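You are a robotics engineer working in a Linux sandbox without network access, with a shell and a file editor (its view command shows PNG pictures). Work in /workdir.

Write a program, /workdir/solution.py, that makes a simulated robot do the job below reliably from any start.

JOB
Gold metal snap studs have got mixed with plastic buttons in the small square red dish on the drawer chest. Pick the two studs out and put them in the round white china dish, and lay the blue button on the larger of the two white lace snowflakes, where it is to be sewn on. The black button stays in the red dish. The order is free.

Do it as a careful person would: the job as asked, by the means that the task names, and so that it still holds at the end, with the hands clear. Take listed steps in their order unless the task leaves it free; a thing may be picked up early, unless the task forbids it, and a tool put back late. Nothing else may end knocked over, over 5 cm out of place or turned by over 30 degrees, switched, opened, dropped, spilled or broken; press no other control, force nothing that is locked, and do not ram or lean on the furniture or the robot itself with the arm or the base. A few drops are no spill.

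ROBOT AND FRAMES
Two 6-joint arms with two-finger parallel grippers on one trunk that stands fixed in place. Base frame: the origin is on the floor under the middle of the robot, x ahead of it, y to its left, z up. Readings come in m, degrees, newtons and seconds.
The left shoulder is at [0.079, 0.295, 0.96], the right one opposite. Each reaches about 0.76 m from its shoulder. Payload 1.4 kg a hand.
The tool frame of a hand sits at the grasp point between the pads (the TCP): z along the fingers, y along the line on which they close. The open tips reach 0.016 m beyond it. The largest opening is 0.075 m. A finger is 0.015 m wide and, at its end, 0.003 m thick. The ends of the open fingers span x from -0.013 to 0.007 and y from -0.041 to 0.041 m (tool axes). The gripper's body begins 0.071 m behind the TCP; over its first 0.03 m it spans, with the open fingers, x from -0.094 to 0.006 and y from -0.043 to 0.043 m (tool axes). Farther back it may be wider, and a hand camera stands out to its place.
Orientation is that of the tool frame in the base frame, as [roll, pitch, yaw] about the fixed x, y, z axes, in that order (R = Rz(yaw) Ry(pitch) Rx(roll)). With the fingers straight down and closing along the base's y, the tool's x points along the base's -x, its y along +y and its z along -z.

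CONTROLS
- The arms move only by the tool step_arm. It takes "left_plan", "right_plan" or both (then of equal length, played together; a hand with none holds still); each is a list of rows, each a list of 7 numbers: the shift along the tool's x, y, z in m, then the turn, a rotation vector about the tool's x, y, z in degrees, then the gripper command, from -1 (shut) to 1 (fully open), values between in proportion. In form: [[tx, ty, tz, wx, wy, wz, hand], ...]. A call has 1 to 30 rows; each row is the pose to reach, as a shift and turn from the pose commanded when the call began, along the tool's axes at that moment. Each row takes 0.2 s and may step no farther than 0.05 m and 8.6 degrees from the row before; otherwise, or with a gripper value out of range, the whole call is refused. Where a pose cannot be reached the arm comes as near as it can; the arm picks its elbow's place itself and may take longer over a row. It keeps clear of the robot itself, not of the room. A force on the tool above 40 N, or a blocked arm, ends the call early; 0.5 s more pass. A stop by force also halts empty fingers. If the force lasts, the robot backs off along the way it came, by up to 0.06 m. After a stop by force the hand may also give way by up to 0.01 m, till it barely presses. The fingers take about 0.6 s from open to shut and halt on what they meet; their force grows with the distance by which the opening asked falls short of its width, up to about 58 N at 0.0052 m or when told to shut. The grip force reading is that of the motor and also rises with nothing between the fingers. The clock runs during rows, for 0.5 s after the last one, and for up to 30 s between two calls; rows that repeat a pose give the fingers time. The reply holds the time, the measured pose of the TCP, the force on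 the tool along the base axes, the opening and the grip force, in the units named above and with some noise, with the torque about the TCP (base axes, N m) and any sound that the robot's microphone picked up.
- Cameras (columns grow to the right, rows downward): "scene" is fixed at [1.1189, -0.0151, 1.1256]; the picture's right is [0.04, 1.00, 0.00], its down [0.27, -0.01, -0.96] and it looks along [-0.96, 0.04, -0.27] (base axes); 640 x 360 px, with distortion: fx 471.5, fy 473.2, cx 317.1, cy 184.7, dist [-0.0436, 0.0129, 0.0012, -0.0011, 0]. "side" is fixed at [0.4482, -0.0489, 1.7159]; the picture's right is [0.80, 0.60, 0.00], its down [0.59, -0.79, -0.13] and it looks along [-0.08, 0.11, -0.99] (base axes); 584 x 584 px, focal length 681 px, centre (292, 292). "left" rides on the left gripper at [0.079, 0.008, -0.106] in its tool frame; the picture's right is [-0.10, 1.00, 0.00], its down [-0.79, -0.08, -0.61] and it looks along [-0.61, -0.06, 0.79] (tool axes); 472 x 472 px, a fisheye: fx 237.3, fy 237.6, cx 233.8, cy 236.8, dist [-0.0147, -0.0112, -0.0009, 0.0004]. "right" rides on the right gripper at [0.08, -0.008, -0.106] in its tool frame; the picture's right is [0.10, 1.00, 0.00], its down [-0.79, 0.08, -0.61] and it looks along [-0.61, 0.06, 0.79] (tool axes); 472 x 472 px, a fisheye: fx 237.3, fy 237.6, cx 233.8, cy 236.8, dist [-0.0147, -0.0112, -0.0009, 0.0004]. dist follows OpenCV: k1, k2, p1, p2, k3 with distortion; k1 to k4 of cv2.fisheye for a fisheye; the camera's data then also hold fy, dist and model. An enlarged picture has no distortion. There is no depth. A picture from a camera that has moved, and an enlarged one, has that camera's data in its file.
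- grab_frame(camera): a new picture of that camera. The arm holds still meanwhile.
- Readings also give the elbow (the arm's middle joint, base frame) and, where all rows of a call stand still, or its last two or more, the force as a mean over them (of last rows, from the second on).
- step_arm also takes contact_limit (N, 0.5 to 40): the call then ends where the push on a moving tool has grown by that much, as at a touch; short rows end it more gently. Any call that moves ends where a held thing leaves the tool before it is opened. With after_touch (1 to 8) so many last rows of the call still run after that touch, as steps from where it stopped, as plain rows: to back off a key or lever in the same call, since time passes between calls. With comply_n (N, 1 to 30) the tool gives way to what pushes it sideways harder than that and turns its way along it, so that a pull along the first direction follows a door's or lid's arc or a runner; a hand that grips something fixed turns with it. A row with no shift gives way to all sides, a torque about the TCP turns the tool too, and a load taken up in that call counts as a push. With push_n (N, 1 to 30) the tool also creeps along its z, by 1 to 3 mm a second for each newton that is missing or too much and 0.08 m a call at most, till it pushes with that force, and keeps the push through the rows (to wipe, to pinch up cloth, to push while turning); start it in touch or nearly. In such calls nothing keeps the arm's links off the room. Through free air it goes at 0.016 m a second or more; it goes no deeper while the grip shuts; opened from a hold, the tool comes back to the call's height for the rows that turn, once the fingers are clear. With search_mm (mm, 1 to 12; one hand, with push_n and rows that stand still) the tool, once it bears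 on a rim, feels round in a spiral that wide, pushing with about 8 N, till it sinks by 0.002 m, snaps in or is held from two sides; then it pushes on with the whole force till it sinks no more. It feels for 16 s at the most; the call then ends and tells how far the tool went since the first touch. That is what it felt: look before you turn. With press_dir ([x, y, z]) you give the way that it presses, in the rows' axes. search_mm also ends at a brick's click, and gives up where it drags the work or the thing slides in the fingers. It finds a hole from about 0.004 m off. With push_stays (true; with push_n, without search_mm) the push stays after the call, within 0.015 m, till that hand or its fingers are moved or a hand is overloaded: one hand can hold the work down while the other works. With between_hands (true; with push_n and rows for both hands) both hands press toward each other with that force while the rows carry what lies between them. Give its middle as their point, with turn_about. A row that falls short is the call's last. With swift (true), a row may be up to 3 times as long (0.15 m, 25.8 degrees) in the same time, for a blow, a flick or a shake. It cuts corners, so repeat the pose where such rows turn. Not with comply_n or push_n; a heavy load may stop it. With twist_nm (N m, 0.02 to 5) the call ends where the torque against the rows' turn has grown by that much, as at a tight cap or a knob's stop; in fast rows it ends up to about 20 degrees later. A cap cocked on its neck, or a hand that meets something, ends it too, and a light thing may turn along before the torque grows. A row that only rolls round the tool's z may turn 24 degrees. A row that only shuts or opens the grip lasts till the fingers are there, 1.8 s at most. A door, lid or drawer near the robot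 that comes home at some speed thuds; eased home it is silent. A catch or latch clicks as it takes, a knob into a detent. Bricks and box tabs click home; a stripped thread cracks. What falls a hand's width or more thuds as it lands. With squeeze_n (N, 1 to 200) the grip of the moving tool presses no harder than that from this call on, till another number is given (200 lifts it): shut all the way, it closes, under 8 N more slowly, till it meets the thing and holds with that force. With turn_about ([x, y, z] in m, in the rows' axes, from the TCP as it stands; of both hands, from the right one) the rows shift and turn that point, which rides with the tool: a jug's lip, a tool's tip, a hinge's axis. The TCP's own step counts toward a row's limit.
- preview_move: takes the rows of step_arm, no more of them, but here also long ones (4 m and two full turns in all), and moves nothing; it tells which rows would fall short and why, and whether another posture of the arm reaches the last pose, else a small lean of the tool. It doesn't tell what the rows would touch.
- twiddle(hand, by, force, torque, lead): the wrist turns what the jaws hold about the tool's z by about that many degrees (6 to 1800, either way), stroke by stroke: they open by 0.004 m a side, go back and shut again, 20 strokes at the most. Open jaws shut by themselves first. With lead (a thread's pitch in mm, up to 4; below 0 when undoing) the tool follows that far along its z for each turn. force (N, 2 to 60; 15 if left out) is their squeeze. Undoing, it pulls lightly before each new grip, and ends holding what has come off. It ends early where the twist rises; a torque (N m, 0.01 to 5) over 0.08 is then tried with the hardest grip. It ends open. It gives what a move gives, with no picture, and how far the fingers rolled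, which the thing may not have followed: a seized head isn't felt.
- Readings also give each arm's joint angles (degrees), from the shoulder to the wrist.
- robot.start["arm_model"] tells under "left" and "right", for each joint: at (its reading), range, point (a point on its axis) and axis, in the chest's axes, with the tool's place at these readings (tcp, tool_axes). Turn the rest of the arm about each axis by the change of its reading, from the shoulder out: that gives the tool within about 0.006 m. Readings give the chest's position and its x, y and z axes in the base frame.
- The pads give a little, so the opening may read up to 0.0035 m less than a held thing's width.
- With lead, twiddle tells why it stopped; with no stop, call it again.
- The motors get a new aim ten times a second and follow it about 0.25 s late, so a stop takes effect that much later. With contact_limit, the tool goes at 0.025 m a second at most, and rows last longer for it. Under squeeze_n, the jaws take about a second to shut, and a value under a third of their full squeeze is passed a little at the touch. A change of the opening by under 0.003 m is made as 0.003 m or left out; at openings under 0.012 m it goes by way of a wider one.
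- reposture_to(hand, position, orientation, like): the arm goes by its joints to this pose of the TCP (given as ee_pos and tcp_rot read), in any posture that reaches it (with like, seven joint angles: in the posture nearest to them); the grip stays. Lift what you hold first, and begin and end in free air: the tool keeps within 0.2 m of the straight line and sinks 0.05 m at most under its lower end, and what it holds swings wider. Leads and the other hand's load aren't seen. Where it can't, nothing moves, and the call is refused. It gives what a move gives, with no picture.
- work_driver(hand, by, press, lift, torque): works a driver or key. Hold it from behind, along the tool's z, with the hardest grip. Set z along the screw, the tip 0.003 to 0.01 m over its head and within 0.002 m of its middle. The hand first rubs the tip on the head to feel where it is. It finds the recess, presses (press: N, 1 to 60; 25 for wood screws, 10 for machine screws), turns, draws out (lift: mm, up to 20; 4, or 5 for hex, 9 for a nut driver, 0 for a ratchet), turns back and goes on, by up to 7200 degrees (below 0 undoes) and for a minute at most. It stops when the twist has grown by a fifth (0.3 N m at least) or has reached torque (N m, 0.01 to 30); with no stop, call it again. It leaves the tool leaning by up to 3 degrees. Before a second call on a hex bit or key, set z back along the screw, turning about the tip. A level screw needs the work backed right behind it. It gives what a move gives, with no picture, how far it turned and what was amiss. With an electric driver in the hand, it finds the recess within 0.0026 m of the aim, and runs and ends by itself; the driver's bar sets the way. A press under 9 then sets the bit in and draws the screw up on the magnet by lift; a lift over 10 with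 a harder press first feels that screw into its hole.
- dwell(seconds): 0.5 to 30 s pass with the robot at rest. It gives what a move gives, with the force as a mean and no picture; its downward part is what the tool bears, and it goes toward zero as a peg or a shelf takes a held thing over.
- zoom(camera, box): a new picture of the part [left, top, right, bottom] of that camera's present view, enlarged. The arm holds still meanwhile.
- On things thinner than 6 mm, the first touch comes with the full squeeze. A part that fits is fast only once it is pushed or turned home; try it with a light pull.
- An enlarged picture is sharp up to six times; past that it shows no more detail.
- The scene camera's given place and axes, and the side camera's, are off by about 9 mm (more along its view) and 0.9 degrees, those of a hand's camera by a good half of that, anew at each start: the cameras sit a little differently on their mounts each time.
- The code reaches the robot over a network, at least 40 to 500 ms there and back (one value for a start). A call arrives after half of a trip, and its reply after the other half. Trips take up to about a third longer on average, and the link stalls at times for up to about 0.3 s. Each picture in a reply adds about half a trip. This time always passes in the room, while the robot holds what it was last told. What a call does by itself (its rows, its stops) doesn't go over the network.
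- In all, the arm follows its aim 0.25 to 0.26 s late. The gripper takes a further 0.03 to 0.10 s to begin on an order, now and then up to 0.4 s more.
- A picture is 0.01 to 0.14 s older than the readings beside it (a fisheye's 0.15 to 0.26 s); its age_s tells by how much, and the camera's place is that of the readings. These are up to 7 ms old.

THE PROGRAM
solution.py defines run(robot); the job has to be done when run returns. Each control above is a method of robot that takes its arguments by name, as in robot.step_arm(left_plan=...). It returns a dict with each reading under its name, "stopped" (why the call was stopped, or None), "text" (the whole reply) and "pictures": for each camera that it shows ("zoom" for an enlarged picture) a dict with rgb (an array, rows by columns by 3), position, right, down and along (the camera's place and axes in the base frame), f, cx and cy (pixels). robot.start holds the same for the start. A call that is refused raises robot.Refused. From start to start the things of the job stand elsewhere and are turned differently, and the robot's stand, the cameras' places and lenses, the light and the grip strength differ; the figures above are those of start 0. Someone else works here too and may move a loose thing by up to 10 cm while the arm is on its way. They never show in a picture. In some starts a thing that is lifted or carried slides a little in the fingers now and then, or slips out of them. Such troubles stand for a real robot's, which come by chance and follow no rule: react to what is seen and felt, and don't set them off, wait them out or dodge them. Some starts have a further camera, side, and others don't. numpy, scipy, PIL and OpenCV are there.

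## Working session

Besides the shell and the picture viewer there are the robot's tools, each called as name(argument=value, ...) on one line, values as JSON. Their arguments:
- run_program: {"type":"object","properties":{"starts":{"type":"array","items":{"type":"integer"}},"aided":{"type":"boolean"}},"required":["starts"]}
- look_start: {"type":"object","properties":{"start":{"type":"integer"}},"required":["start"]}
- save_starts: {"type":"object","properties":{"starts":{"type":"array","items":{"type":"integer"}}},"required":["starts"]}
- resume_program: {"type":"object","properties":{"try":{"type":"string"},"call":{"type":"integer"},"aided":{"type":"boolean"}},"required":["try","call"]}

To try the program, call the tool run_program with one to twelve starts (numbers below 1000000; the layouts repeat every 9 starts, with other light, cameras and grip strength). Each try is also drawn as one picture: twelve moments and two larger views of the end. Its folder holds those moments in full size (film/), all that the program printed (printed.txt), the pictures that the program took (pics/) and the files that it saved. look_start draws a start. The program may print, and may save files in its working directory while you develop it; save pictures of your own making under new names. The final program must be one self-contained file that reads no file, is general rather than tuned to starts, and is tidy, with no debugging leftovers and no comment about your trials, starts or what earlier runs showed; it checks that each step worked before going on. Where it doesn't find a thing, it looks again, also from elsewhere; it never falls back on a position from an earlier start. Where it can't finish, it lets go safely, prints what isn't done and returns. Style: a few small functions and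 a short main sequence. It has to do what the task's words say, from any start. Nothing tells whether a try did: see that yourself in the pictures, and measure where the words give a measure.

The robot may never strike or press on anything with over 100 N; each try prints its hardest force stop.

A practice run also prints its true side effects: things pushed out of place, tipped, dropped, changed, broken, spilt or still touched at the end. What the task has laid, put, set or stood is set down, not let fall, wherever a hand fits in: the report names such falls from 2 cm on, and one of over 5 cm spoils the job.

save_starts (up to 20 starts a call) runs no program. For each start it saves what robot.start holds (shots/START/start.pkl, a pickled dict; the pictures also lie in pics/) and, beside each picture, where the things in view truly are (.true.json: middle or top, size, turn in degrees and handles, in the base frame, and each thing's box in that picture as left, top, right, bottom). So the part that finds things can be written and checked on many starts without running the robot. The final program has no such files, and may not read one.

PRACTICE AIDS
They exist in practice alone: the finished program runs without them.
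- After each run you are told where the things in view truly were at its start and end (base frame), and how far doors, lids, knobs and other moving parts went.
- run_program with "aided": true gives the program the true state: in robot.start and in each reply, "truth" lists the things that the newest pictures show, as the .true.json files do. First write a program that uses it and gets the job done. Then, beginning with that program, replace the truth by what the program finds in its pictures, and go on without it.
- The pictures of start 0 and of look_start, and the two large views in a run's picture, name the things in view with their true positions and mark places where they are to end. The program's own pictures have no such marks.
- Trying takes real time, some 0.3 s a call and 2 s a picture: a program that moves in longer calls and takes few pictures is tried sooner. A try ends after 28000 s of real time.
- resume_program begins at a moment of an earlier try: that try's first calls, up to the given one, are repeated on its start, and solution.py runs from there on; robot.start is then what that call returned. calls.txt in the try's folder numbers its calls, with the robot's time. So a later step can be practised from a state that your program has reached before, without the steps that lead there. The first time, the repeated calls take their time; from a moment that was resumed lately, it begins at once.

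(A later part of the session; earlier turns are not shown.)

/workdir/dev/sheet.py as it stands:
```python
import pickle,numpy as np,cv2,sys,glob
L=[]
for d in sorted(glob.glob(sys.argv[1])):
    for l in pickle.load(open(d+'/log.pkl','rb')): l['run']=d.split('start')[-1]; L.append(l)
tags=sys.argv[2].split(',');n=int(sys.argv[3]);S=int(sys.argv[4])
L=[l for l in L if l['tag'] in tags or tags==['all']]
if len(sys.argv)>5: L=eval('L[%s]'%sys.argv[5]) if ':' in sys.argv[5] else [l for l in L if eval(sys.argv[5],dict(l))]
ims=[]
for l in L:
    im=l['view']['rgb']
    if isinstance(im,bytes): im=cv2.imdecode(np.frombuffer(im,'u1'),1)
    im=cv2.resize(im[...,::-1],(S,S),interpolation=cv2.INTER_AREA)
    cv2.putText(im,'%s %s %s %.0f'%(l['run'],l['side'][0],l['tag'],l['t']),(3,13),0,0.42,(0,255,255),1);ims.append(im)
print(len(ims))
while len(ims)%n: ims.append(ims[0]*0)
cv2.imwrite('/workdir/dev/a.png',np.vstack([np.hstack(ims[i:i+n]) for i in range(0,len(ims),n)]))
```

run_program(starts=[41,50,51,55,56,57,58,59,60])

```text
start 41: the program ran to its end; ended at 662 s after 429 calls; force stops 1, the hardest at 40 N; side effects: snowflake small was pushed out of place; snap stud was let fall 4 cm into its place; picture: runs/020_start41/film.png
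truly, at the start (base frame, m): snap stud middle [0.432, 0.028, 0.767], turned -90.0 degrees; bead dish middle [0.462, -0.196, 0.78], turned 99.0 degrees; snap stud middle [0.432, -0.008, 0.767], turned -90.0 degrees; button middle [0.468, -0.008, 0.767], turned -90.0 degrees; large lace snowflake middle [0.47, 0.191, 0.763], turned -78.0 degrees; stud dish middle [0.45, 0.01, 0.767], turned -90.0 degrees; button middle [0.468, 0.028, 0.766], turned -90.0 degrees; small lace snowflake middle [0.516, 0.095, 0.763], turned -85.0 degrees; christmas stocking middle [0.55, -0.061, 0.762], its own corners [[0.562, 0.169, 0.763], [0.432, -0.215, 0.766], [0.731, -0.004, 0.763], [0.643, 0.124, 0.764]], 100% lying open; top chest drawer middle [0.568, 0.03, 0.684], slid to 0.0 (shut 0.0, open 0.344); lace bowl middle [0.68, -0.191, 0.778], turned -78.0 degrees; quilted placemat middle [0.68, 0.127, 0.761], its own corners [[0.472, 0.275, 0.762], [0.614, -0.104, 0.762], [0.899, -0.018, 0.762], [0.744, 0.36, 0.762]], 100% lying open; tumbler ruler middle [0.733, 0.151, 0.859], turned -62.0 degrees
truly, at the end (base frame, m): snap stud middle [0.445, -0.206, 0.771], turned -114.0 degrees; bead dish middle [0.463, -0.195, 0.78], turned 99.0 degrees; snap stud middle [0.462, -0.196, 0.771], turned -126.0 degrees; button middle [0.463, 0.204, 0.769], turned 39.0 degrees; large lace snowflake middle [0.46, 0.201, 0.763], turned -93.0 degrees; small lace snowflake middle [0.512, 0.19, 0.765], turned -135.0 degrees; lace house middle [0.574, -0.493, 0.813], turned -57.0 degrees; button middle [0.474, -0.034, 0.767], turned -119.0 degrees; stud dish middle [0.453, -0.013, 0.767], turned -104.0 degrees; table runner middle [0.493, -0.555, 0.746], its own corners [[0.04, -0.378, 0.746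], [0.04, -0.74, 0.746], [0.946, -0.74, 0.746], [0.946, -0.362, 0.746]], 100% lying open; christmas stocking middle [0.55, -0.061, 0.762], its own corners [[0.562, 0.169, 0.763], [0.432, -0.216, 0.765], [0.731, -0.004, 0.763], [0.643, 0.124, 0.764]], 100% lying open; lace card middle [0.698, -0.464, 0.819], turned -90.0 degrees; lace bowl middle [0.68, -0.191, 0.778], turned -78.0 degrees
truly, parts that move: top chest drawer slides from 0 (shut) to 344 (open) mm: 0 at the start, 0 to 0 on the way, 0 at the end; second chest drawer slides from 0 (shut) to 344 (open) mm: 0 at the start, 0 to 0 on the way, 0 at the end; third chest drawer slides from 0 (shut) to 344 (open) mm: 0 at the start, 0 to 0 on the way, 0 at the end

start 50: the program ran to its end; ended at 282 s after 200 calls; force stops 0; side effects: none; picture: runs/020_start50/film.png
truly, at the start (base frame, m): snap stud middle [0.432, 0.028, 0.767], turned -90.0 degrees; bead dish middle [0.462, -0.196, 0.78], turned 100.0 degrees; snap stud middle [0.432, -0.008, 0.767], turned -90.0 degrees; button middle [0.468, -0.008, 0.767], turned -90.0 degrees; large lace snowflake middle [0.47, 0.191, 0.763], turned -78.0 degrees; stud dish middle [0.45, 0.01, 0.767], turned -90.0 degrees; button middle [0.468, 0.028, 0.766], turned -90.0 degrees; small lace snowflake middle [0.516, 0.095, 0.763], turned -85.0 degrees; christmas stocking middle [0.55, -0.061, 0.762], its own corners [[0.562, 0.169, 0.763], [0.432, -0.215, 0.766], [0.731, -0.004, 0.763], [0.643, 0.124, 0.764]], 100% lying open; top chest drawer middle [0.568, 0.03, 0.684], slid to 0.0 (shut 0.0, open 0.344); quilted placemat middle [0.68, 0.127, 0.761], its own corners [[0.472, 0.275, 0.762], [0.614, -0.104, 0.762], [0.899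, -0.018, 0.762], [0.744, 0.36, 0.762]], 100% lying open; lace bowl middle [0.68, -0.191, 0.778], turned -78.0 degrees; tumbler ruler middle [0.733, 0.151, 0.859], turned -62.0 degrees
truly, at the end (base frame, m): snap stud middle [0.454, -0.198, 0.771], turned -67.0 degrees; bead dish middle [0.461, -0.196, 0.78], turned 99.0 degrees; snap stud middle [0.465, -0.185, 0.771], turned -125.0 degrees; button middle [0.473, 0.189, 0.767], turned -17.0 degrees; large lace snowflake middle [0.47, 0.191, 0.763], turned -78.0 degrees; small lace snowflake middle [0.516, 0.095, 0.763], turned -85.0 degrees; lace house middle [0.574, -0.493, 0.813], turned -57.0 degrees; button middle [0.47, 0.029, 0.766], turned -89.0 degrees; stud dish middle [0.455, 0.012, 0.767], turned -90.0 degrees; table runner middle [0.493, -0.555, 0.746], its own corners [[0.04, -0.378, 0.746], [0.04, -0.74, 0.746], [0.946, -0.74, 0.746], [0.946, -0.362, 0.746]], 100% lying open; christmas stocking middle [0.55, -0.061, 0.762], its own corners [[0.562, 0.169, 0.763], [0.432, -0.215, 0.766], [0.731, -0.004, 0.763], [0.643, 0.124, 0.764]], 100% lying open; lace card middle [0.698, -0.464, 0.819], turned -90.0 degrees; lace bowl middle [0.68, -0.191, 0.778], turned -78.0 degrees
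truly, parts that move: top chest drawer slides from 0 (shut) to 344 (open) mm: 0 at the start, 0 to 0 on the way, 0 at the end; second chest drawer slides from 0 (shut) to 344 (open) mm: 0 at the start, 0 to 0 on the way, 0 at the end; third chest drawer slides from 0 (shut) to 344 (open) mm: 0 at the start, 0 to 0 on the way, 0 at the end

start 51: the program ran to its end; ended at 269 s after 198 calls; force stops 0; side effects: none; picture: runs/020_start51/film.png
truly, at the start (base frame, m): snap stud middle [0.432, 0.028, 0.767], turned -90.0 degrees; bead dish middle [0.456, -0.233, 0.779], turned 114.0 degrees; snap stud middle [0.432, -0.008, 0.767], turned -90.0 degrees; button middle [0.468, -0.008, 0.767], turned -90.0 degrees; large lace snowflake middle [0.47, 0.191, 0.763], turned -78.0 degrees; stud dish middle [0.45, 0.01, 0.767], turned -90.0 degrees; button middle [0.468, 0.028, 0.766], turned -90.0 degrees; small lace snowflake middle [0.516, 0.096, 0.763], turned -85.0 degrees; christmas stocking middle [0.55, -0.06, 0.762], its own corners [[0.562, 0.169, 0.763], [0.432, -0.216, 0.761], [0.731, -0.004, 0.763], [0.643, 0.124, 0.764]], 100% lying open; top chest drawer middle [0.568, 0.03, 0.684], slid to 0.0 (shut 0.0, open 0.344); lace bowl middle [0.68, -0.191, 0.778], turned -78.0 degrees; quilted placemat middle [0.68, 0.127, 0.761], its own corners [[0.472, 0.275, 0.762], [0.614, -0.104, 0.762], [0.899, -0.018, 0.762], [0.744, 0.36, 0.762]], 100% lying open; tumbler ruler middle [0.733, 0.151, 0.859], turned -62.0 degrees
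truly, at the end (base frame, m): snap stud middle [0.448, -0.234, 0.77], turned -71.0 degrees; bead dish middle [0.456, -0.233, 0.779], turned 114.0 degrees; snap stud middle [0.463, -0.242, 0.77], turned -122.0 degrees; button middle [0.473, 0.189, 0.767], turned -9.0 degrees; large lace snowflake middle [0.47, 0.191, 0.763], turned -78.0 degrees; small lace snowflake middle [0.516, 0.096, 0.763], turned -85.0 degrees; lace house middle [0.574, -0.493, 0.813], turned -57.0 degrees; button middle [0.467, 0.028, 0.766], turned -90.0 degrees; stud dish middle [0.45, 0.01, 0.767], turned -91.0 degrees; table runner middle [0.493, -0.555, 0.746], its own corners [[0.04, -0.378, 0.746], [0.04, -0.74, 0.746], [0.946, -0.74, 0.746], [0.946, -0.362, 0.746]], 100% lying open; christmas stocking middle [0.55, -0.06, 0.762], its own corners [[0.562, 0.169, 0.763], [0.432, -0.216, 0.761], [0.731, -0.004, 0.763], [0.643, 0.124, 0.764]], 100% lying open; lace card middle [0.698, -0.464, 0.819], turned -90.0 degrees; lace bowl middle [0.68, -0.191, 0.778], turned -78.0 degrees
truly, parts that move: top chest drawer slides from 0 (shut) to 344 (open) mm: 0 at the start, 0 to 0 on the way, 0 at the end; second chest drawer slides from 0 (shut) to 344 (open) mm: 0 at the start, 0 to 0 on the way, 0 at the end; third chest drawer slides from 0 (shut) to 344 (open) mm: 0 at the start, 0 to 0 on the way, 0 at the end

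start 55: the program ran to its end; ended at 200 s after 191 calls; force stops 0; side effects: none; picture: runs/020_start55/film.png
truly, at the start (base frame, m): snap stud middle [0.432, 0.028, 0.767], turned -90.0 degrees; bead dish middle [0.46, -0.198, 0.78], turned 158.0 degrees; snap stud middle [0.432, -0.008, 0.767], turned -90.0 degrees; button middle [0.468, -0.008, 0.767], turned -90.0 degrees; large lace snowflake middle [0.47, 0.191, 0.763], turned -78.0 degrees; stud dish middle [0.45, 0.01, 0.767], turned -90.0 degrees; button middle [0.468, 0.028, 0.766], turned -90.0 degrees; small lace snowflake middle [0.516, 0.095, 0.763], turned -85.0 degrees; christmas stocking middle [0.55, -0.061, 0.762], its own corners [[0.562, 0.169, 0.763], [0.431, -0.216, 0.762], [0.731, -0.004, 0.763], [0.643, 0.124, 0.764]], 100% lying open; top chest drawer middle [0.568, 0.03, 0.684], slid to 0.0 (shut 0.0, open 0.344); lace bowl middle [0.68, -0.191, 0.778], turned -78.0 degrees
truly, at the end (base frame, m): snap stud middle [0.45, -0.2, 0.771], turned -83.0 degrees; bead dish middle [0.459, -0.197, 0.78], turned 158.0 degrees; snap stud middle [0.456, -0.186, 0.771], turned -126.0 degrees; button middle [0.475, 0.188, 0.767], turned -10.0 degrees; large lace snowflake middle [0.471, 0.191, 0.763], turned -77.0 degrees; small lace snowflake middle [0.516, 0.095, 0.763], turned -85.0 degrees; lace house middle [0.574, -0.493, 0.813], turned -57.0 degrees; button middle [0.47, 0.027, 0.766], turned -91.0 degrees; stud dish middle [0.452, 0.012, 0.767], turned -92.0 degrees; table runner middle [0.493, -0.555, 0.746], its own corners [[0.04, -0.378, 0.746], [0.04, -0.74, 0.746], [0.946, -0.74, 0.746], [0.946, -0.362, 0.746]], 100% lying open; christmas stocking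 middle [0.55, -0.061, 0.762], its own corners [[0.563, 0.169, 0.763], [0.431, -0.216, 0.762], [0.731, -0.004, 0.763], [0.643, 0.124, 0.764]], 100% lying open; lace card middle [0.698, -0.464, 0.819], turned -90.0 degrees; lace bowl middle [0.68, -0.191, 0.778], turned -78.0 degrees
truly, parts that move: top chest drawer slides from 0 (shut) to 344 (open) mm: 0 at the start, 0 to 0 on the way, 0 at the end; second chest drawer slides from 0 (shut) to 344 (open) mm: 0 at the start, 0 to 0 on the way, 0 at the end; third chest drawer slides from 0 (shut) to 344 (open) mm: 0 at the start, 0 to 0 on the way, 0 at the end

start 56: the program ran to its end; ended at 389 s after 351 calls; force stops 0; side effects: none; picture: runs/020_start56/film.png
truly, at the start (base frame, m): snap stud middle [0.382, 0.028, 0.767], turned -90.0 degrees; bead dish middle [0.408, -0.202, 0.78], turned 67.0 degrees; snap stud middle [0.382, -0.008, 0.767], turned -90.0 degrees; button middle [0.418, -0.008, 0.767], turned -90.0 degrees; large lace snowflake middle [0.42, 0.191, 0.763], turned -78.0 degrees; stud dish middle [0.4, 0.01, 0.767], turned -90.0 degrees; button middle [0.418, 0.028, 0.766], turned -90.0 degrees; christmas stocking middle [0.5, -0.061, 0.762], its own corners [[0.512, 0.169, 0.763], [0.381, -0.214, 0.763], [0.681, -0.004, 0.763], [0.593, 0.124, 0.764]], 100% lying open; small lace snowflake middle [0.466, 0.095, 0.763], turned -85.0 degrees; lace bowl middle [0.63, -0.191, 0.778], turned -78.0 degrees; top chest drawer middle [0.518, 0.03, 0.684], slid to 0.0 (shut 0.0, open 0.344); tumbler ruler middle [0.683, 0.151, 0.859], turned -62.0 degrees; quilted placemat middle [0.63, 0.127, 0.761], its own corners [[0.422, 0.275, 0.762], [0.564, -0.104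, 0.762], [0.849, -0.018, 0.762], [0.694, 0.36, 0.762]], 100% lying open
truly, at the end (base frame, m): snap stud middle [0.411, -0.191, 0.771], turned -99.0 degrees; bead dish middle [0.408, -0.202, 0.78], turned 67.0 degrees; snap stud middle [0.403, -0.206, 0.771], turned -127.0 degrees; button middle [0.423, 0.192, 0.767], turned 7.0 degrees; large lace snowflake middle [0.422, 0.191, 0.763], turned -78.0 degrees; small lace snowflake middle [0.466, 0.096, 0.763], turned -85.0 degrees; button middle [0.427, 0.037, 0.766], turned -114.0 degrees; lace house middle [0.524, -0.493, 0.813], turned -57.0 degrees; stud dish middle [0.412, 0.012, 0.766], turned -90.0 degrees; table runner middle [0.443, -0.555, 0.746], its own corners [[-0.01, -0.377, 0.746], [-0.01, -0.74, 0.746], [0.896, -0.74, 0.746], [0.896, -0.362, 0.746]], 100% lying open; christmas stocking middle [0.5, -0.061, 0.763], its own corners [[0.513, 0.169, 0.763], [0.382, -0.215, 0.763], [0.681, -0.003, 0.763], [0.59, 0.123, 0.764]], 100% lying open; lace card middle [0.648, -0.464, 0.819], turned -90.0 degrees; lace bowl middle [0.63, -0.191, 0.778], turned -78.0 degrees; tumbler ruler middle [0.683, 0.151, 0.859], turned -62.0 degrees; quilted placemat middle [0.63, 0.127, 0.761], its own corners [[0.422, 0.275, 0.762], [0.564, -0.104, 0.762], [0.849, -0.018, 0.762], [0.694, 0.36, 0.762]], 100% lying open; wrought easel middle [0.697, 0.154, 0.887], turned -62.0 degrees
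truly, parts that move: top chest drawer slides from 0 (shut) to 344 (open) mm: 0 at the start, 0 to 0 on the way, 0 at the end; second chest drawer slides from 0 (shut) to 344 (open) mm: 0 at the start, 0 to 0 on the way, 0 at the end; third chest drawer slides from 0 (shut) to 344 (open) mm: 0 at the start, 0 to 0 on the way, 0 at the end

start 57: the program ran to its end; ended at 475 s after 461 calls; force stops 0; side effects: none; picture: runs/020_start57/film.png
truly, at the start (base frame, m): snap stud middle [0.432, 0.028, 0.767], turned -90.0 degrees; bead dish middle [0.448, -0.206, 0.78], turned -4.0 degrees; snap stud middle [0.432, -0.008, 0.767], turned -90.0 degrees; button middle [0.468, -0.008, 0.767], turned -90.0 degrees; large lace snowflake middle [0.47, 0.191, 0.763], turned -78.0 degrees; stud dish middle [0.45, 0.01, 0.767], turned -90.0 degrees; button middle [0.468, 0.028, 0.766], turned -90.0 degrees; christmas stocking middle [0.55, -0.06, 0.762], its own corners [[0.562, 0.169, 0.763], [0.434, -0.212, 0.761], [0.731, -0.004, 0.763], [0.643, 0.124, 0.764]], 100% lying open; small lace snowflake middle [0.516, 0.095, 0.763], turned -85.0 degrees; top chest drawer middle [0.568, 0.03, 0.684], slid to 0.0 (shut 0.0, open 0.344); lace bowl middle [0.68, -0.191, 0.778], turned -78.0 degrees
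truly, at the end (base frame, m): snap stud middle [0.444, -0.206, 0.771], turned -88.0 degrees; bead dish middle [0.448, -0.206, 0.78], turned -4.0 degrees; snap stud middle [0.426, -0.014, 0.766], turned -84.0 degrees; button middle [0.479, 0.19, 0.767], turned -170.0 degrees; large lace snowflake middle [0.468, 0.19, 0.763], turned -70.0 degrees; small lace snowflake middle [0.516, 0.095, 0.763], turned -85.0 degrees; lace house middle [0.574, -0.493, 0.813], turned -57.0 degrees; button middle [0.468, 0.029, 0.766], turned -88.0 degrees; stud dish middle [0.453, 0.011, 0.766], turned -89.0 degrees; table runner middle [0.493, -0.555, 0.746], its own corners [[0.04, -0.378, 0.746], [0.04, -0.74, 0.746], [0.946, -0.74, 0.746], [0.946, -0.362, 0.746]], 100% lying open; christmas stocking middle [0.55, -0.061, 0.762], its own corners [[0.562, 0.169, 0.763], [0.434, -0.212, 0.761], [0.731, -0.004, 0.763], [0.642, 0.124, 0.764]], 100% lying open; lace card middle [0.698, -0.464, 0.819], turned -90.0 degrees; lace bowl middle [0.68, -0.191, 0.778], turned -78.0 degrees
truly, parts that move: top chest drawer slides from 0 (shut) to 344 (open) mm: 0 at the start, 0 to 0 on the way, 0 at the end; second chest drawer slides from 0 (shut) to 344 (open) mm: 0 at the start, 0 to 0 on the way, 0 at the end; third chest drawer slides from 0 (shut) to 344 (open) mm: 0 at the start, 0 to 0 on the way, 0 at the end
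Not done: a stud is not to be seen at the white dish.

start 58: the program ran to its end; ended at 194 s after 190 calls; force stops 0; side effects: none; picture: runs/020_start58/film.png
truly, at the start (base frame, m): snap stud middle [0.432, -0.022, 0.767], turned -90.0 degrees; bead dish middle [0.473, -0.259, 0.78], turned -176.0 degrees; snap stud middle [0.432, -0.058, 0.767], turned -90.0 degrees; button middle [0.468, -0.058, 0.767], turned -90.0 degrees; large lace snowflake middle [0.47, 0.141, 0.763], turned -78.0 degrees; stud dish middle [0.45, -0.04, 0.767], turned -90.0 degrees; button middle [0.468, -0.022, 0.766], turned -90.0 degrees; christmas stocking middle [0.55, -0.111, 0.762], its own corners [[0.562, 0.119, 0.763], [0.431, -0.266, 0.762], [0.731, -0.054, 0.763], [0.643, 0.074, 0.764]], 100% lying open; small lace snowflake middle [0.516, 0.045, 0.763], turned -85.0 degrees; top chest drawer middle [0.568, -0.02, 0.684], slid to 0.0 (shut 0.0, open 0.344); lace bowl middle [0.68, -0.241, 0.778], turned -78.0 degrees
truly, at the end (base frame, m): snap stud middle [0.467, -0.259, 0.771], turned -80.0 degrees; bead dish middle [0.473, -0.257, 0.78], turned -176.0 degrees; snap stud middle [0.474, -0.242, 0.772], turned -129.0 degrees; button middle [0.467, 0.142, 0.767], turned -20.0 degrees; large lace snowflake middle [0.47, 0.143, 0.763], turned -76.0 degrees; stud dish middle [0.448, -0.036, 0.767], turned -90.0 degrees; christmas stocking middle [0.55, -0.11, 0.762], its own corners [[0.562, 0.119, 0.763], [0.431, -0.265, 0.762], [0.731, -0.054, 0.763], [0.643, 0.074, 0.764]], 100% lying open; button middle [0.465, -0.019, 0.766], turned -89.0 degrees; small lace snowflake middle [0.516, 0.045, 0.763], turned -85.0 degrees; lace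 house middle [0.574, -0.543, 0.813], turned -57.0 degrees; table runner middle [0.493, -0.605, 0.746], its own corners [[0.04, -0.428, 0.746], [0.04, -0.79, 0.746], [0.946, -0.79, 0.746], [0.946, -0.412, 0.746]], 100% lying open; lace bowl middle [0.68, -0.241, 0.778], turned -78.0 degrees
truly, parts that move: top chest drawer slides from 0 (shut) to 344 (open) mm: 0 at the start, 0 to 0 on the way, 0 at the end; second chest drawer slides from 0 (shut) to 344 (open) mm: 0 at the start, 0 to 0 on the way, 0 at the end; third chest drawer slides from 0 (shut) to 344 (open) mm: 0 at the start, 0 to 0 on the way, 0 at the end; fourth chest drawer slides from 0 (shut) to 344 (open) mm: 0 at the start, 0 to 0 on the way, 0 at the end

start 59: the program ran to its end; ended at 225 s after 210 calls; force stops 0; side effects: none; picture: runs/020_start59/film.png
truly, at the start (base frame, m): snap stud middle [0.432, 0.028, 0.767], turned -90.0 degrees; bead dish middle [0.462, -0.196, 0.78], turned 99.0 degrees; snap stud middle [0.432, -0.008, 0.767], turned -90.0 degrees; button middle [0.468, -0.008, 0.767], turned -90.0 degrees; large lace snowflake middle [0.47, 0.191, 0.763], turned -78.0 degrees; stud dish middle [0.45, 0.01, 0.767], turned -90.0 degrees; button middle [0.468, 0.028, 0.766], turned -90.0 degrees; christmas stocking middle [0.55, -0.061, 0.762], its own corners [[0.562, 0.169, 0.763], [0.432, -0.215, 0.766], [0.731, -0.004, 0.763], [0.643, 0.124, 0.764]], 100% lying open; small lace snowflake middle [0.516, 0.095, 0.763], turned -85.0 degrees; lace bowl middle [0.68, -0.191, 0.778], turned -78.0 degrees; top chest drawer middle [0.568, 0.03, 0.684], slid to 0.0 (shut 0.0, open 0.344)
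truly, at the end (base frame, m): snap stud middle [0.443, -0.204, 0.771], turned -65.0 degrees; bead dish middle [0.462, -0.196, 0.78], turned 99.0 degrees; snap stud middle [0.461, -0.194, 0.771], turned -115.0 degrees; button middle [0.471, 0.19, 0.767], turned -18.0 degrees; large lace snowflake middle [0.469, 0.191, 0.763], turned -77.0 degrees; small lace snowflake middle [0.516, 0.095, 0.763], turned -85.0 degrees; lace house middle [0.574, -0.493, 0.813], turned -57.0 degrees; button middle [0.468, 0.028, 0.766], turned -90.0 degrees; stud dish middle [0.452, 0.012, 0.767], turned -91.0 degrees; table runner middle [0.493, -0.555, 0.746], its own corners [[0.04, -0.378, 0.746], [0.04, -0.74, 0.746], [0.946, -0.74, 0.746], [0.946, -0.362, 0.746]], 100% lying open; christmas stocking middle [0.55, -0.061, 0.762], its own corners [[0.562, 0.169, 0.763], [0.432, -0.215, 0.766], [0.731, -0.004, 0.763], [0.643, 0.124, 0.764]], 100% lying open; lace card middle [0.698, -0.464, 0.819], turned -90.0 degrees; lace bowl middle [0.68, -0.191, 0.778], turned -78.0 degrees
truly, parts that move: top chest drawer slides from 0 (shut) to 344 (open) mm: 0 at the start, 0 to 0 on the way, 0 at the end; second chest drawer slides from 0 (shut) to 344 (open) mm: 0 at the start, 0 to 0 on the way, 0 at the end; third chest drawer slides from 0 (shut) to 344 (open) mm: 0 at the start, 0 to 0 on the way, 0 at the end

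start 60: the program ran to its end; ended at 212 s after 217 calls; force stops 0; side effects: none; picture: runs/020_start60/film.png
truly, at the start (base frame, m): snap stud middle [0.432, 0.028, 0.767], turned -90.0 degrees; bead dish middle [0.456, -0.233, 0.779], turned 114.0 degrees; snap stud middle [0.432, -0.008, 0.767], turned -90.0 degrees; button middle [0.468, -0.008, 0.767], turned -90.0 degrees; large lace snowflake middle [0.47, 0.191, 0.763], turned -78.0 degrees; stud dish middle [0.45, 0.01, 0.767], turned -90.0 degrees; button middle [0.468, 0.028, 0.766], turned -90.0 degrees; small lace snowflake middle [0.516, 0.095, 0.763], turned -85.0 degrees; christmas stocking middle [0.55, -0.06, 0.762], its own corners [[0.562, 0.169, 0.763], [0.432, -0.216, 0.761], [0.731, -0.004, 0.763], [0.643, 0.124, 0.764]], 100% lying open; top chest drawer middle [0.568, 0.03, 0.684], slid to 0.0 (shut 0.0, open 0.344); quilted placemat middle [0.68, 0.127, 0.761], its own corners [[0.472, 0.275, 0.762], [0.614, -0.104, 0.762], [0.899, -0.018, 0.762], [0.744, 0.36, 0.762]], 100% lying open; tumbler ruler middle [0.733, 0.151, 0.859], turned -62.0 degrees; lace bowl middle [0.68, -0.191, 0.778], turned -78.0 degrees
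truly, at the end (base frame, m): snap stud middle [0.448, -0.238, 0.77], turned -71.0 degrees; bead dish middle [0.456, -0.233, 0.779], turned 114.0 degrees; snap stud middle [0.439, -0.223, 0.77], turned -120.0 degrees; button middle [0.473, 0.192, 0.767], turned -16.0 degrees; large lace snowflake middle [0.47, 0.192, 0.763], turned -77.0 degrees; small lace snowflake middle [0.516, 0.096, 0.763], turned -85.0 degrees; lace house middle [0.574, -0.493, 0.813], turned -57.0 degrees; button middle [0.467, 0.026, 0.766], turned -90.0 degrees; stud dish middle [0.451, 0.008, 0.767], turned -91.0 degrees; table runner middle [0.493, -0.555, 0.746], its own corners [[0.04, -0.378, 0.746], [0.04, -0.74, 0.746], [0.946, -0.74, 0.746], [0.946, -0.362, 0.746]], 100% lying open; christmas stocking middle [0.55, -0.06, 0.762], its own corners [[0.562, 0.169, 0.763], [0.432, -0.216, 0.761], [0.731, -0.004, 0.763], [0.643, 0.124, 0.764]], 100% lying open; lace card middle [0.698, -0.464, 0.819], turned -90.0 degrees; lace bowl middle [0.68, -0.191, 0.778], turned -78.0 degrees
truly, parts that move: top chest drawer slides from 0 (shut) to 344 (open) mm: 0 at the start, 0 to 0 on the way, 0 at the end; second chest drawer slides from 0 (shut) to 344 (open) mm: 0 at the start, 0 to 0 on the way, 0 at the end; third chest drawer slides from 0 (shut) to 344 (open) mm: 0 at the start, 0 to 0 on the way, 0 at the end
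```

```bash
cd /workdir; for s in 41 57 56; do echo == $s; cat runs/020_start$s/brief.txt | sed -E 's/rel z/down/g' | cut -c1-400; done
```

```text
== 41

  right table 753 sag [-1.3  4.7  1.6] eye [  64.5   -2.7 -116.7] | n=0 | 
    t34 loose [417.3  32.9 765.8] | r0.2 yaw-50 lean2 b3 op22 | z766.5 | shut g11.8 | rel [0.1 0.7 0.7] g11.8 | carry [ 441.  -200.4  769.2] g11.8 | STOP 87.3 lower stopped in row 2 (right hand): the held thing left [ 442.  -199.6  797.5] | LOST 87.3 lower [ 442.  -199.6  797.5] | n=1 | 
    t98 loose [418.    1.7 766.2] | r0.2 yaw10 lean4 b2 op22 | z763.6 | shut g11.5 | rel [0.8 1.4 0.7] g11.5 | carry [ 446.  -198.4  766.6] g11.8 | STOP 165.3 lower stopped in row 2 (right hand): the force on the to [ 447.8 -198.1  768.6] | down768.4 F1.3 | n=2 | 
  left table 760 sag [ 2.1 -2.7 -1.9] eye [  63.5    1.7 -105. ] | n=0 | 
    t210 loose [481.6  -5.5 768.8] | r0.2 yaw-50 lean13 b4 op29 | z764.1 | shut g20.7 | rel [ 6.6 -0.   2. ] g20.7 | STOP 259.3 carry stopped in row 4 (left hand): the held thing left  [477.2  97.9 784.7] | LOST 259.3 carry [477.2  97.9 784.7] | carry None g0.0 | n=0 | 
    t280 loose [493.9  56.7 761.2] | r0.2 yaw90 lean2 b2 op31 | z760.9 | ease [ 0.2 -0.2  0.8] | shut g8.4 | rel None g8.1 | carry [470.7 208.3 765.2] g7.8 | down765.8 F1.1 | n=0 | 
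    t387 loose [495.4  59.5 761.2] | r0.2 yaw100 lean2 b3 op31 | z760.9 | ease [-0.3 -1.   1.5] | shut g2.8 | down761.8 F1.3 | rel None g30.8 | carry None g30.8 | n=0 | 
    t467 loose [482.5  46.4 761.2] | r0.0 yaw-50 lean2 b6 op31 | z760.4 | ease [0.3 0.8 0.9] | shut g0.0 | rel None g31.1 | carry None g31.1 | n=0 | 
    t527 loose [497.8  72.6 761.2] | r0.0 yaw0 lean4 b5 op31 | z761.9 | ease [0.5 0.6 1.6] | shut g0.0 | rel [5.3 0.7 2. ] g31.1 | carry None g31.1 | n=0 | 
    t587 loose [503.9  99.3 761.2] | r0.0 yaw30 lean2 b5 op31 | z761.3 | ease [ 0.8 -0.6  1. ] | shut g20.7 | rel [3.8 0.  2. ] g20.7 | carry [471.7 207.3 765.2] g20.7 | down764.7 F1.3 | n=1 | n=1
== 57

  right table 760 sag [-0.6  1.4  1.5] eye [  61.5   -8.6 -114.3] | n=0 | 
    t25 loose [427.6  30.9 763.3] | r0.1 yaw-40 lean2 b3 op23 | z765.2 | shut g11.5 | rel [ 0.7 -0.8  0.7] g7.9 | carry [ 438.9 -209.   768.1] g7.9 | down770.2 F0.6 | n=1 | 
    t94 loose None | carry None g74.9 | n=1 | 
    t116 loose None | carry None g74.9 | n=1 | 
    t138 loose None | carry None g74.9 | n=1 | 
    t161 loose None | carry None g74.9 | n=1 | 
    t184 loose None | carry None g74.9 | n=1 | 
    t206 loose None | carry None g74.9 | n=1 | 
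    t230 loose None | carry None g74.9 | n=1 | 
    t253 loose None | carry None g74.9 | n=1 | 
    t276 loose None | carry None g74.9 | n=1 | 
    t300 loose None | carry None g74.9 | n=1 | 
  left table 760 sag [ 1.3 -4.6 -1.9] eye [  76.4    6.6 -119.5] | n=0 | 
    t330 loose [444.6 -12.3 766.6] | r4.4 yaw80 lean2 b-0 op24 | z770.7 | z771.6 | z771.5 | z771.4 | shut g0.5 | rel [-1.5  1.2  2. ] g23.5 | carry None g23.5 | n=0 | 
    t417 loose [462.9  -7.8 766.6] | r0.1 yaw90 lean2 b3 op30 | z763.0 | shut g20.6 | rel [ 5.4 -2.2  2. ] g20.9 | carry [488.4 196.1 764. ] g20.6 | down763.8 F3.3 | n=1 | n=1
== 56

  right table 754 sag [-2.5  2.   5. ] eye [  74.7  -11.  -114.8] | n=0 | 
    t27 loose [373.7  -4.1 765.5] | r0.2 yaw10 lean4 b2 op20 | z763.7 | shut g11.6 | rel [0.8 0.6 0.7] g11.6 | carry [ 397.7 -208.1  766.9] g11.6 | down767.3 F2.2 | n=1 | 
    t82 loose [372.7  33.9 763.9] | r0.1 yaw-50 lean2 b3 op23 | z765.8 | z766.0 | shut g11.6 | STOP 128.3 rise stopped in row 4 (right hand): the held thing left [377.6  27.4 785. ] | LOST 128.3 rise [377.6  27.4 785. ] | rel [1.9 0.  0.7] g0.0 | carry None g0.0 | n=1 | 
    t137 loose [366.9  21.4 765.8] | r0.1 yaw-40 lean2 b3 op23 | z765.6 | shut g11.6 | rel [2.8 1.  0.7] g11.6 | carry [ 403.7 -196.1  768.4] g11.6 | down767.9 F1.6 | n=2 | 
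  left table 758 sag [ 6.   0.5 -2.9] eye [  70.8    8.9 -118.4] | n=0 | 
    t217 loose [419.7   8.4 764.7] | r0.2 yaw-50 lean8 b6 op29 | z760.3 | shut g20.6 | rel [ 7.8 -0.6  2. ] g20.6 | STOP 248.1 carry stopped in row 4 (left hand): the held thing left  [424.7  74.8 782.8] | LOST 248.1 carry [424.7  74.8 782.8] | carry None g0.0 | n=0 | 
    t257 loose [427.7  19.2 760.4] | r1.8 yaw-100 lean2 b-0 op24 | z762.7 | z762.3 | z762.2 | shut g0.0 | rel [ 0.3 -0.9  2. ] g24.1 | carry None g24.1 | n=0 | 
    t331 loose [419.9  27.7 760.4] | r0.1 yaw-80 lean2 b5 op31 | z760.7 | shut g20.9 | rel [ 4.3 -1.2  2. ] g20.9 | carry [418.6 209.1 761.4] g20.6 | down762.4 F4.3 | n=1 | n=1
```

```bash
cd /workdir && awk '/t25 loose/{f=1} f{print} /t116 loose/{exit}' runs/020_start57/notes.txt | grep -E "find|located|meas|loose" | tail -22 | cut -c1-120;  grep -E "located red" runs/020_start57/notes.txt | tr '\n' ';'; python dev/sheet.py 'runs/020_start57' locate,touch 6 260 't<125 or t>320'
```

```text
r 104.7 find_loose want [ -0.8 -75.4   7.3] moved [  0.5 -77.7   8.2] at [ 427.5 -105.3  859.9] F [3.8, 3.5, -0.3] gap 0
r 106.5 find_loose want [ -4.6 -69.8  -0.9] moved [ -4.3 -69.2  -2.2] at [ 423.2 -174.5  857.7] F [3.7, 1.0, 0.1] gap 0.
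   meas 0.74 None rel None
   meas 0.69 None rel None
r 108.8 find_loose want [ 57.9 122.    1.3] moved [ 58.2 121.4   9.1] at [481.4 -53.1 866.8] F [-4.7, -3.4, -0.9] gap 0.
r 110.7 find_loose want [29.  60.7 -7.8] moved [31.3 59.8 -6.2] at [512.7   6.7 860.6] F [-8.2, -5.4, -0.9] gap 0.0749  
   meas 0.85 None rel None
   meas 0.72 None rel None
r 112.3 find_loose want [-29.5  60.4  -1.6] moved [-27.2  50.   -2.5] at [485.5  56.8 858.1] F [-1.8, -0.9, 0.5] gap 0.0
   meas 0.75 None rel None
   meas 0.70 None rel None
   meas 0.72 None rel None
   meas 0.56 None rel None
   meas 0.48 None rel None
   meas 0.53 None rel None
   meas 0.86 None rel None
   meas 0.64 None rel None
   meas 0.65 None rel None
r 114.5 find_loose want [-79.5  22.6   0.9] moved [-81.4  23.6  -9. ] at [404.1  80.3 849.1] F [3.6, 5.3, 0.8] gap 0.074
   meas 0.37 None rel None
r 116.4 find_loose want [  8.7 -62.8  10. ] moved [  8.7 -62.5   9.7] at [412.8  17.8 858.8] F [3.9, 4.0, -0.2] gap 0.07
    t116 loose None
located red dish 1.87 [448.9  11.9 767.3] 0;located red dish 1.86 [446.9  14.9 766.3] 0;located red dish 1.73 [446.9  18.9 768.1] 0;located red dish 1.73 [446.9  18.9 768.1] 0;located red dish 1.63 [443.9  17.9 770.1] 0;located red dish 1.57 [448.9  16.9 769.1] 0;located red dish 1.74 [446.9  18.9 768.1] 0;located red dish 1.63 [443.9  17.9 769.1] 0;located red dish 1.57 [447.9  16.9 771.1] 0;located red dish 1.73 [445.9  18.9 769.1] 0;located red dish 1.65 [443.9  17.9 770.1] 0;located red dish 1.57 [447.9  16.9 770.1] 0;located red dish 1.71 [469.4  14.5 770.6] 0;located red dish 1.69 [468.4  13.5 770.6] 0;located red dish 1.74 [467.4  11.5 770.6] 0;located red dish 1.72 [471.4   8.5 770. ] 0;11
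```

View /workdir/dev/a.png

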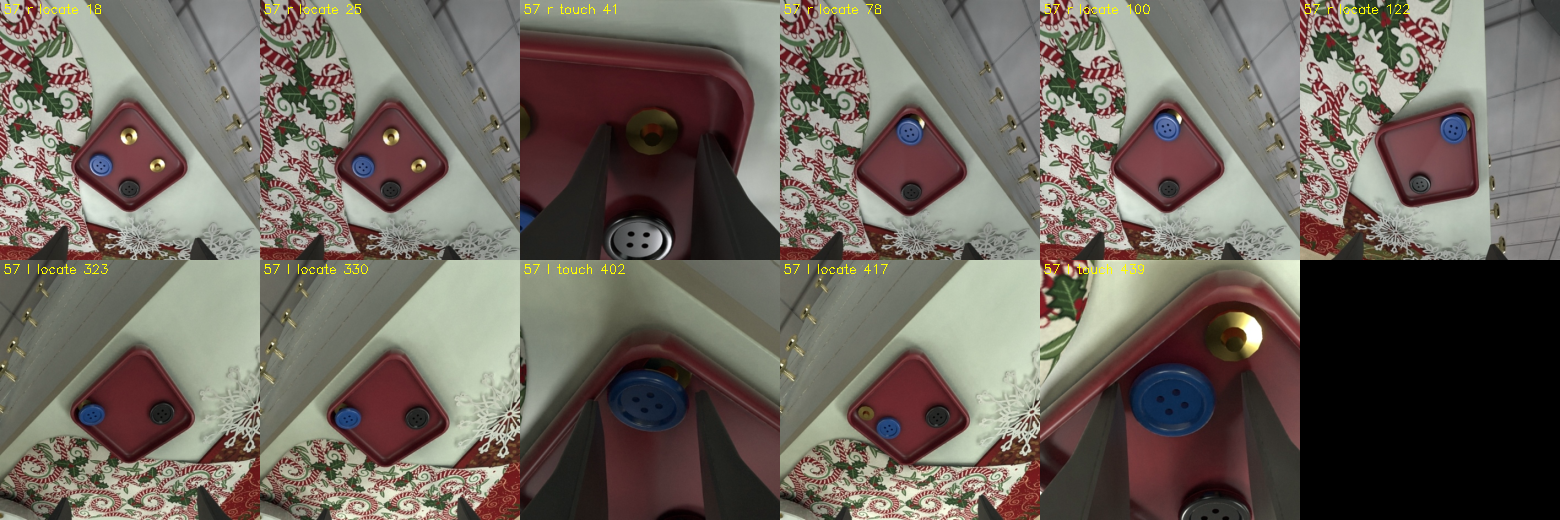

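```bash
cd /workdir && awk '/t25 loose/{f=1} f{print} /t94 loose/{exit}' runs/020_start57/notes.txt | grep -E "^r |^#" | sed -n '9,28p' | cut -c1-150 | sed -E 's/ +/ /g'; python dev/sheet.py 'runs/020_start57' lower,touch,carry,count,locate 6 260 '28<t<80'; ls runs/020_start57/film; ls runs/020_start57/pics | sed -n '1,60p' | grep png | tr '\n' ' '
```

```text
r 37.6 lower want [ 0.2 -0.1 -3. ] moved [ 1.6 1.2 -0.5] at [429.9 27.9 767.1] F [-1.3, -0.3, 1.4] gap 0.0223 
r 38.9 lower want [ 0. 0. -3.] moved [-0.4 -0.5 -1.6] at [429.5 27.4 765.5] F [-3.5, -2.6, 2.5] gap 0.0223 
r 40.0 lower want [ 0. 0. -3.] moved [ 0.2 0.1 -0.3] at [429.7 27.5 765.2] F [0.9, 1.7, 3.3] gap 0.0223 
r 41.2 lower want [ 0. 0. -3.] moved [-0. 0.2 -0.1] at [429.6 27.6 765.2] F [-4.6, -3.1, 3.9] gap 0.0223 
# z765.2
r 43.8 pick want [0. 0. 0.] moved [ 0.1 -0.2 -0.1] at [429.7 27.4 765.1] F [4.5, 3.8, 6.2] gap 0.0115 
# shut g11.5
r 45.2 rise want [ 2.5 2.2 22. ] moved [-0.2 0.1 4.9] at [429.5 27.5 769.9] F [-3.1, -2.4, -0.4] gap 0.0079 
r 46.4 rise want [ 0. 0. 17.1] moved [-2.6 -3. 9.1] at [426.8 24.5 779. ] F [1.0, 1.3, -2.2] gap 0.0079 
r 47.4 rise want [0. 0. 8.1] moved [ 2. 2. 11.7] at [428.8 26.5 790.7] F [8.1, 6.7, -0.8] gap 0.0079 
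# rel [ 0.7 -0.8 0.7] g7.9
r 48.9 carry want [ 2.8 -58.4 -2.5] moved [ 1. -56.5 0.7] at [429.8 -30. 791.4] F [0.3, 1.2, -0.1] gap 0.0079 
r 50.5 carry want [ 4.4 -57.3 -3.2] moved [ 4.2 -58. -4. ] at [434. -88.1 787.3] F [1.5, 1.2, -0.4] gap 0.0079 
r 52.2 rise want [ 3.6 2.1 27.8] moved [ 4. 1.7 24.5] at [438. -86.4 811.9] F [0.1, 0.0, -1.5] gap 0.0079 
r 53.2 rise want [0. 0. 3.3] moved [ 0.1 -0.2 3.4] at [438.1 -86.7 815.3] F [-3.8, -1.5, -1.9] gap 0.0079 
r 54.6 carry want [ -0.7 -59.4 -0.1] moved [ 1.2 -59.4 2.5] at [ 439.4 -146.1 817.7] F [5.1, 2.0, -0.6] gap 0.0079 
r 56.1 carry want [ 0.3 -30.5 -2.5] moved [ 0.3 -29.7 -2.3] at [ 439.7 -175.8 815.4] F [4.4, 2.2, -0.4] gap 0.0079 
r 57.5 carry want [ -0.8 -32.3 -0.2] moved [ -0.2 -32.9 0.8] at [ 439.6 -208.7 816.2] F [4.6, 1.4, -0.8] gap 0.0079 
# carry [ 438.9 -209. 768.1] g7.9
r 58.8 lower want [ -0.4 -0.2 -12. ] moved [ 2.3 0.8 -4.7] at [ 441.9 -207.9 811.4] F [-5.8, -1.0, -0.4] gap 0.0079 
17
00_0s.png
01_30s.png
02_55s.png
03_78s.png
04_103s.png
05_131s.png
06_164s.png
07_206s.png
08_256s.png
09_323s.png
10_399s.png
11_475s.png
000_left.png 000_right.png 000_scene.png 000_side.png 003_zoom.png 004_zoom.png 007_zoom.png 008_zoom.png 010_zoom.png 011_zoom.png 013_zoom.png 014_zoom.png 017_zoom.png 019_zoom.png 022_zoom.png 026_zoom.png 028_zoom.png 030_zoom.png 032_zoom.png 034_zoom.png 037_zoom.png 039_zoom.png 041_zoom.png 043_zoom.png 045_zoom.png 053_zoom.png 055_zoom.png 060_zoom.png 062_zoom.png 064_zoom.png 
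```

View /workdir/dev/a.png

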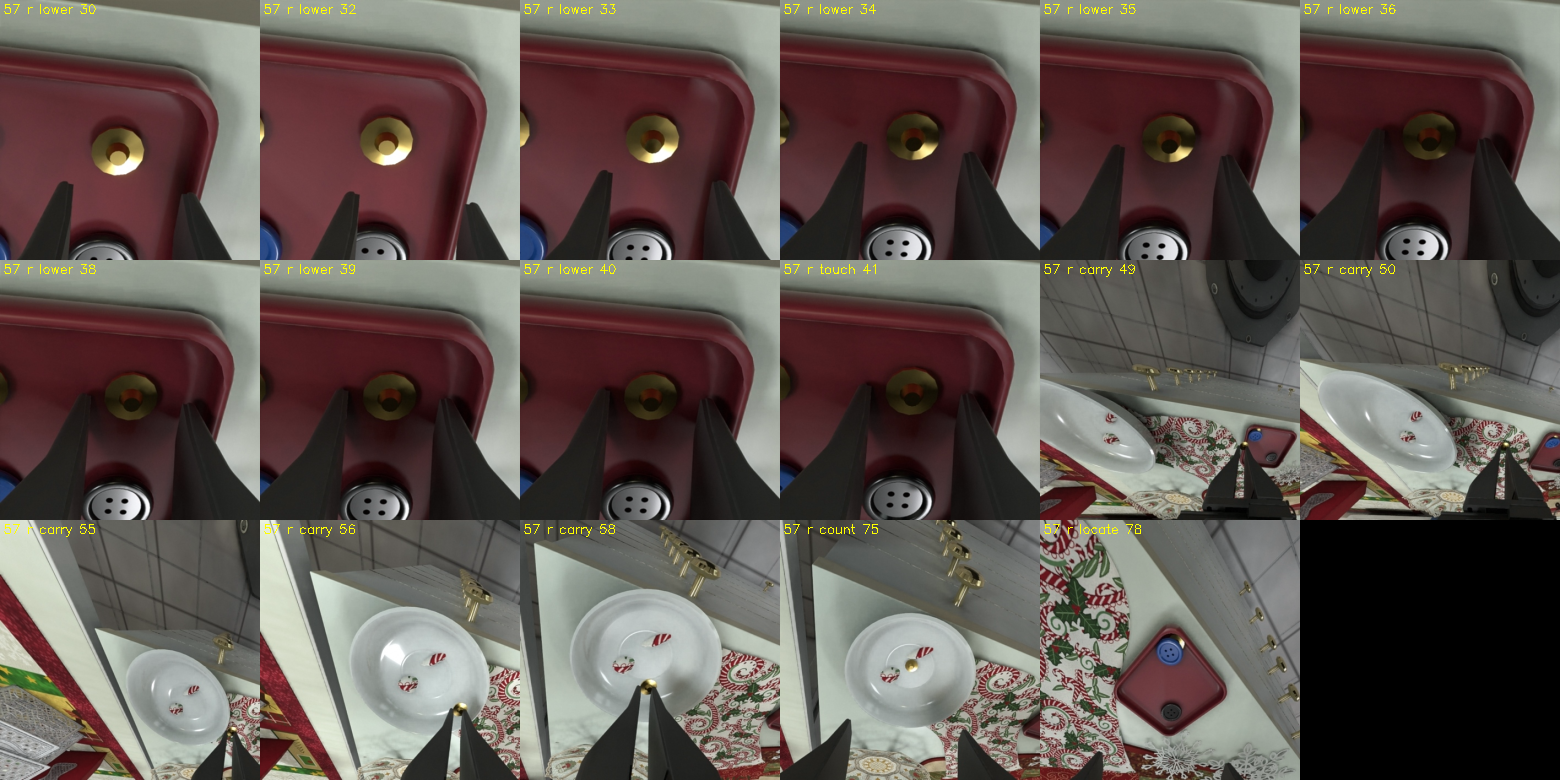

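```bash
cd /workdir && awk '/t280 loose/{f=1} f{print} /shut g8.4/{exit}' runs/020_start41/notes.txt | cut -c1-150 | sed -E 's/ +/ /g; s/ gap.*//'; python dev/sheet.py 'runs/020_start41' find_loose,lower,touch 7 220 '262<t<325 or 380<t<389 or 424<t<432 or 464<t<469 or 490<t<500 or 525<t<529 or 555<t<562'
```

```text
 t280 loose [493.9 56.7 761.2]
# r0.2 yaw90 lean2 b2 op31
l 286.2 pick want [16.3 -9.7 0. ] moved [ 17.5 -12.1 1.3] at [494. 55. 867.5] F [-0.2, -0.7, 0.6]
l 288.3 pick want [ -2.2 0.7 -66.3] moved [ -4.8 1.1 -74.4] at [489.1 56.1 793.2] F [6.2, -2.6, -1.4]
 meas 0.42 None rel None
l 290.7 lower want [ 1.6 15.5 -12. ] moved [ 5.4 14. -2.1] at [494.5 70.1 791.1] F [1.7, -0.2, 0.7]
 meas 0.53 None rel None
l 293.0 lower want [ -5.6 0.5 -12. ] moved [ -7.1 1.9 -12.7] at [487.5 72.1 778.4] F [-4.7, 2.0, -0.3]
 meas 0.55 None rel None
l 295.5 lower want [ 0.2 -1.5 -5.1] moved [-1.2 -0.1 -5.3] at [486.3 72. 773.1] F [-3.9, 2.6, 1.2]
 meas 0.54 None rel None
l 297.7 lower want [ 0.9 -1.4 -3. ] moved [ 1.3 -1.2 -3.1] at [487.6 70.8 770. ] F [-4.1, 2.2, 0.8]
 meas 0.65 None rel None
l 300.0 lower want [ 0.1 -0.7 -3. ] moved [-0. -0.1 -2.1] at [487.6 70.7 767.9] F [-4.9, 2.4, 1.1]
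 meas 0.72 None rel None
l 302.4 lower want [ 0.1 -0.6 -3. ] moved [ 0.7 -1.1 -2.8] at [488.3 69.7 765.2] F [-3.1, 1.7, 1.6]
 meas 0.75 None rel None
l 304.6 lower want [-0.3 -0. -3. ] moved [ 2.1 -0.8 -0.5] at [490.4 68.9 764.6] F [-1.3, 1.5, 1.4]
 meas 0.72 None rel None
l 306.9 lower want [ 0. 0. -3.] moved [-0.2 -0.1 -3.3] at [490.2 68.8 761.3] F [0.9, -0.1, 1.8]
 meas 0.79 None rel None
l 309.2 lower want [-1.5 0.5 -3. ] moved [-0.1 -0.1 -0.1] at [490.1 68.7 761.2] F [-1.3, 0.7, 3.1]
 meas 0.78 None rel None
l 311.4 lower want [ 0. 0. -3.] moved [-0. 0.1 -0.1] at [490.1 68.8 761.1] F [-4.7, 2.2, 3.2]
 meas 0.85 None rel None
l 313.7 lower want [ 0. 0. -3.] moved [ 0.1 -0.2 -0.2] at [490.2 68.6 760.9] F [-6.6, 3.6, 5.2]
# z760.9
 meas 0.85 None rel None
l 316.0 pick want [ 1.1 -0.6 8. ] moved [ 0. -0. 0.4] at [490.2 68.6 761.4] F [2.0, -0.5, 3.9]
l 317.4 pick want [ 0.3 -0.1 2. ] moved [-0. 0.1 0.1] at [490.2 68.7 761.4] F [2.2, -0.7, 2.1]
l 318.9 pick want [ 0.3 -0.1 2. ] moved [-0.1 -0. 0.1] at [490.1 68.7 761.5] F [-3.4, 1.9, 1.8]
l 320.3 pick want [ 0.3 -0.1 2. ] moved [ 0.4 -0. 0.2] at [490.5 68.7 761.8] F [9.6, -3.3, 1.5]
# ease [ 0.2 -0.2 0.8]
l 323.9 pick want [0. 0. 0.] moved [-0.5 -0.5 -0.4] at [489.9 68.2 761.4] F [-1.8, 1.5, 0.1]
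# shut g8.4
26
```

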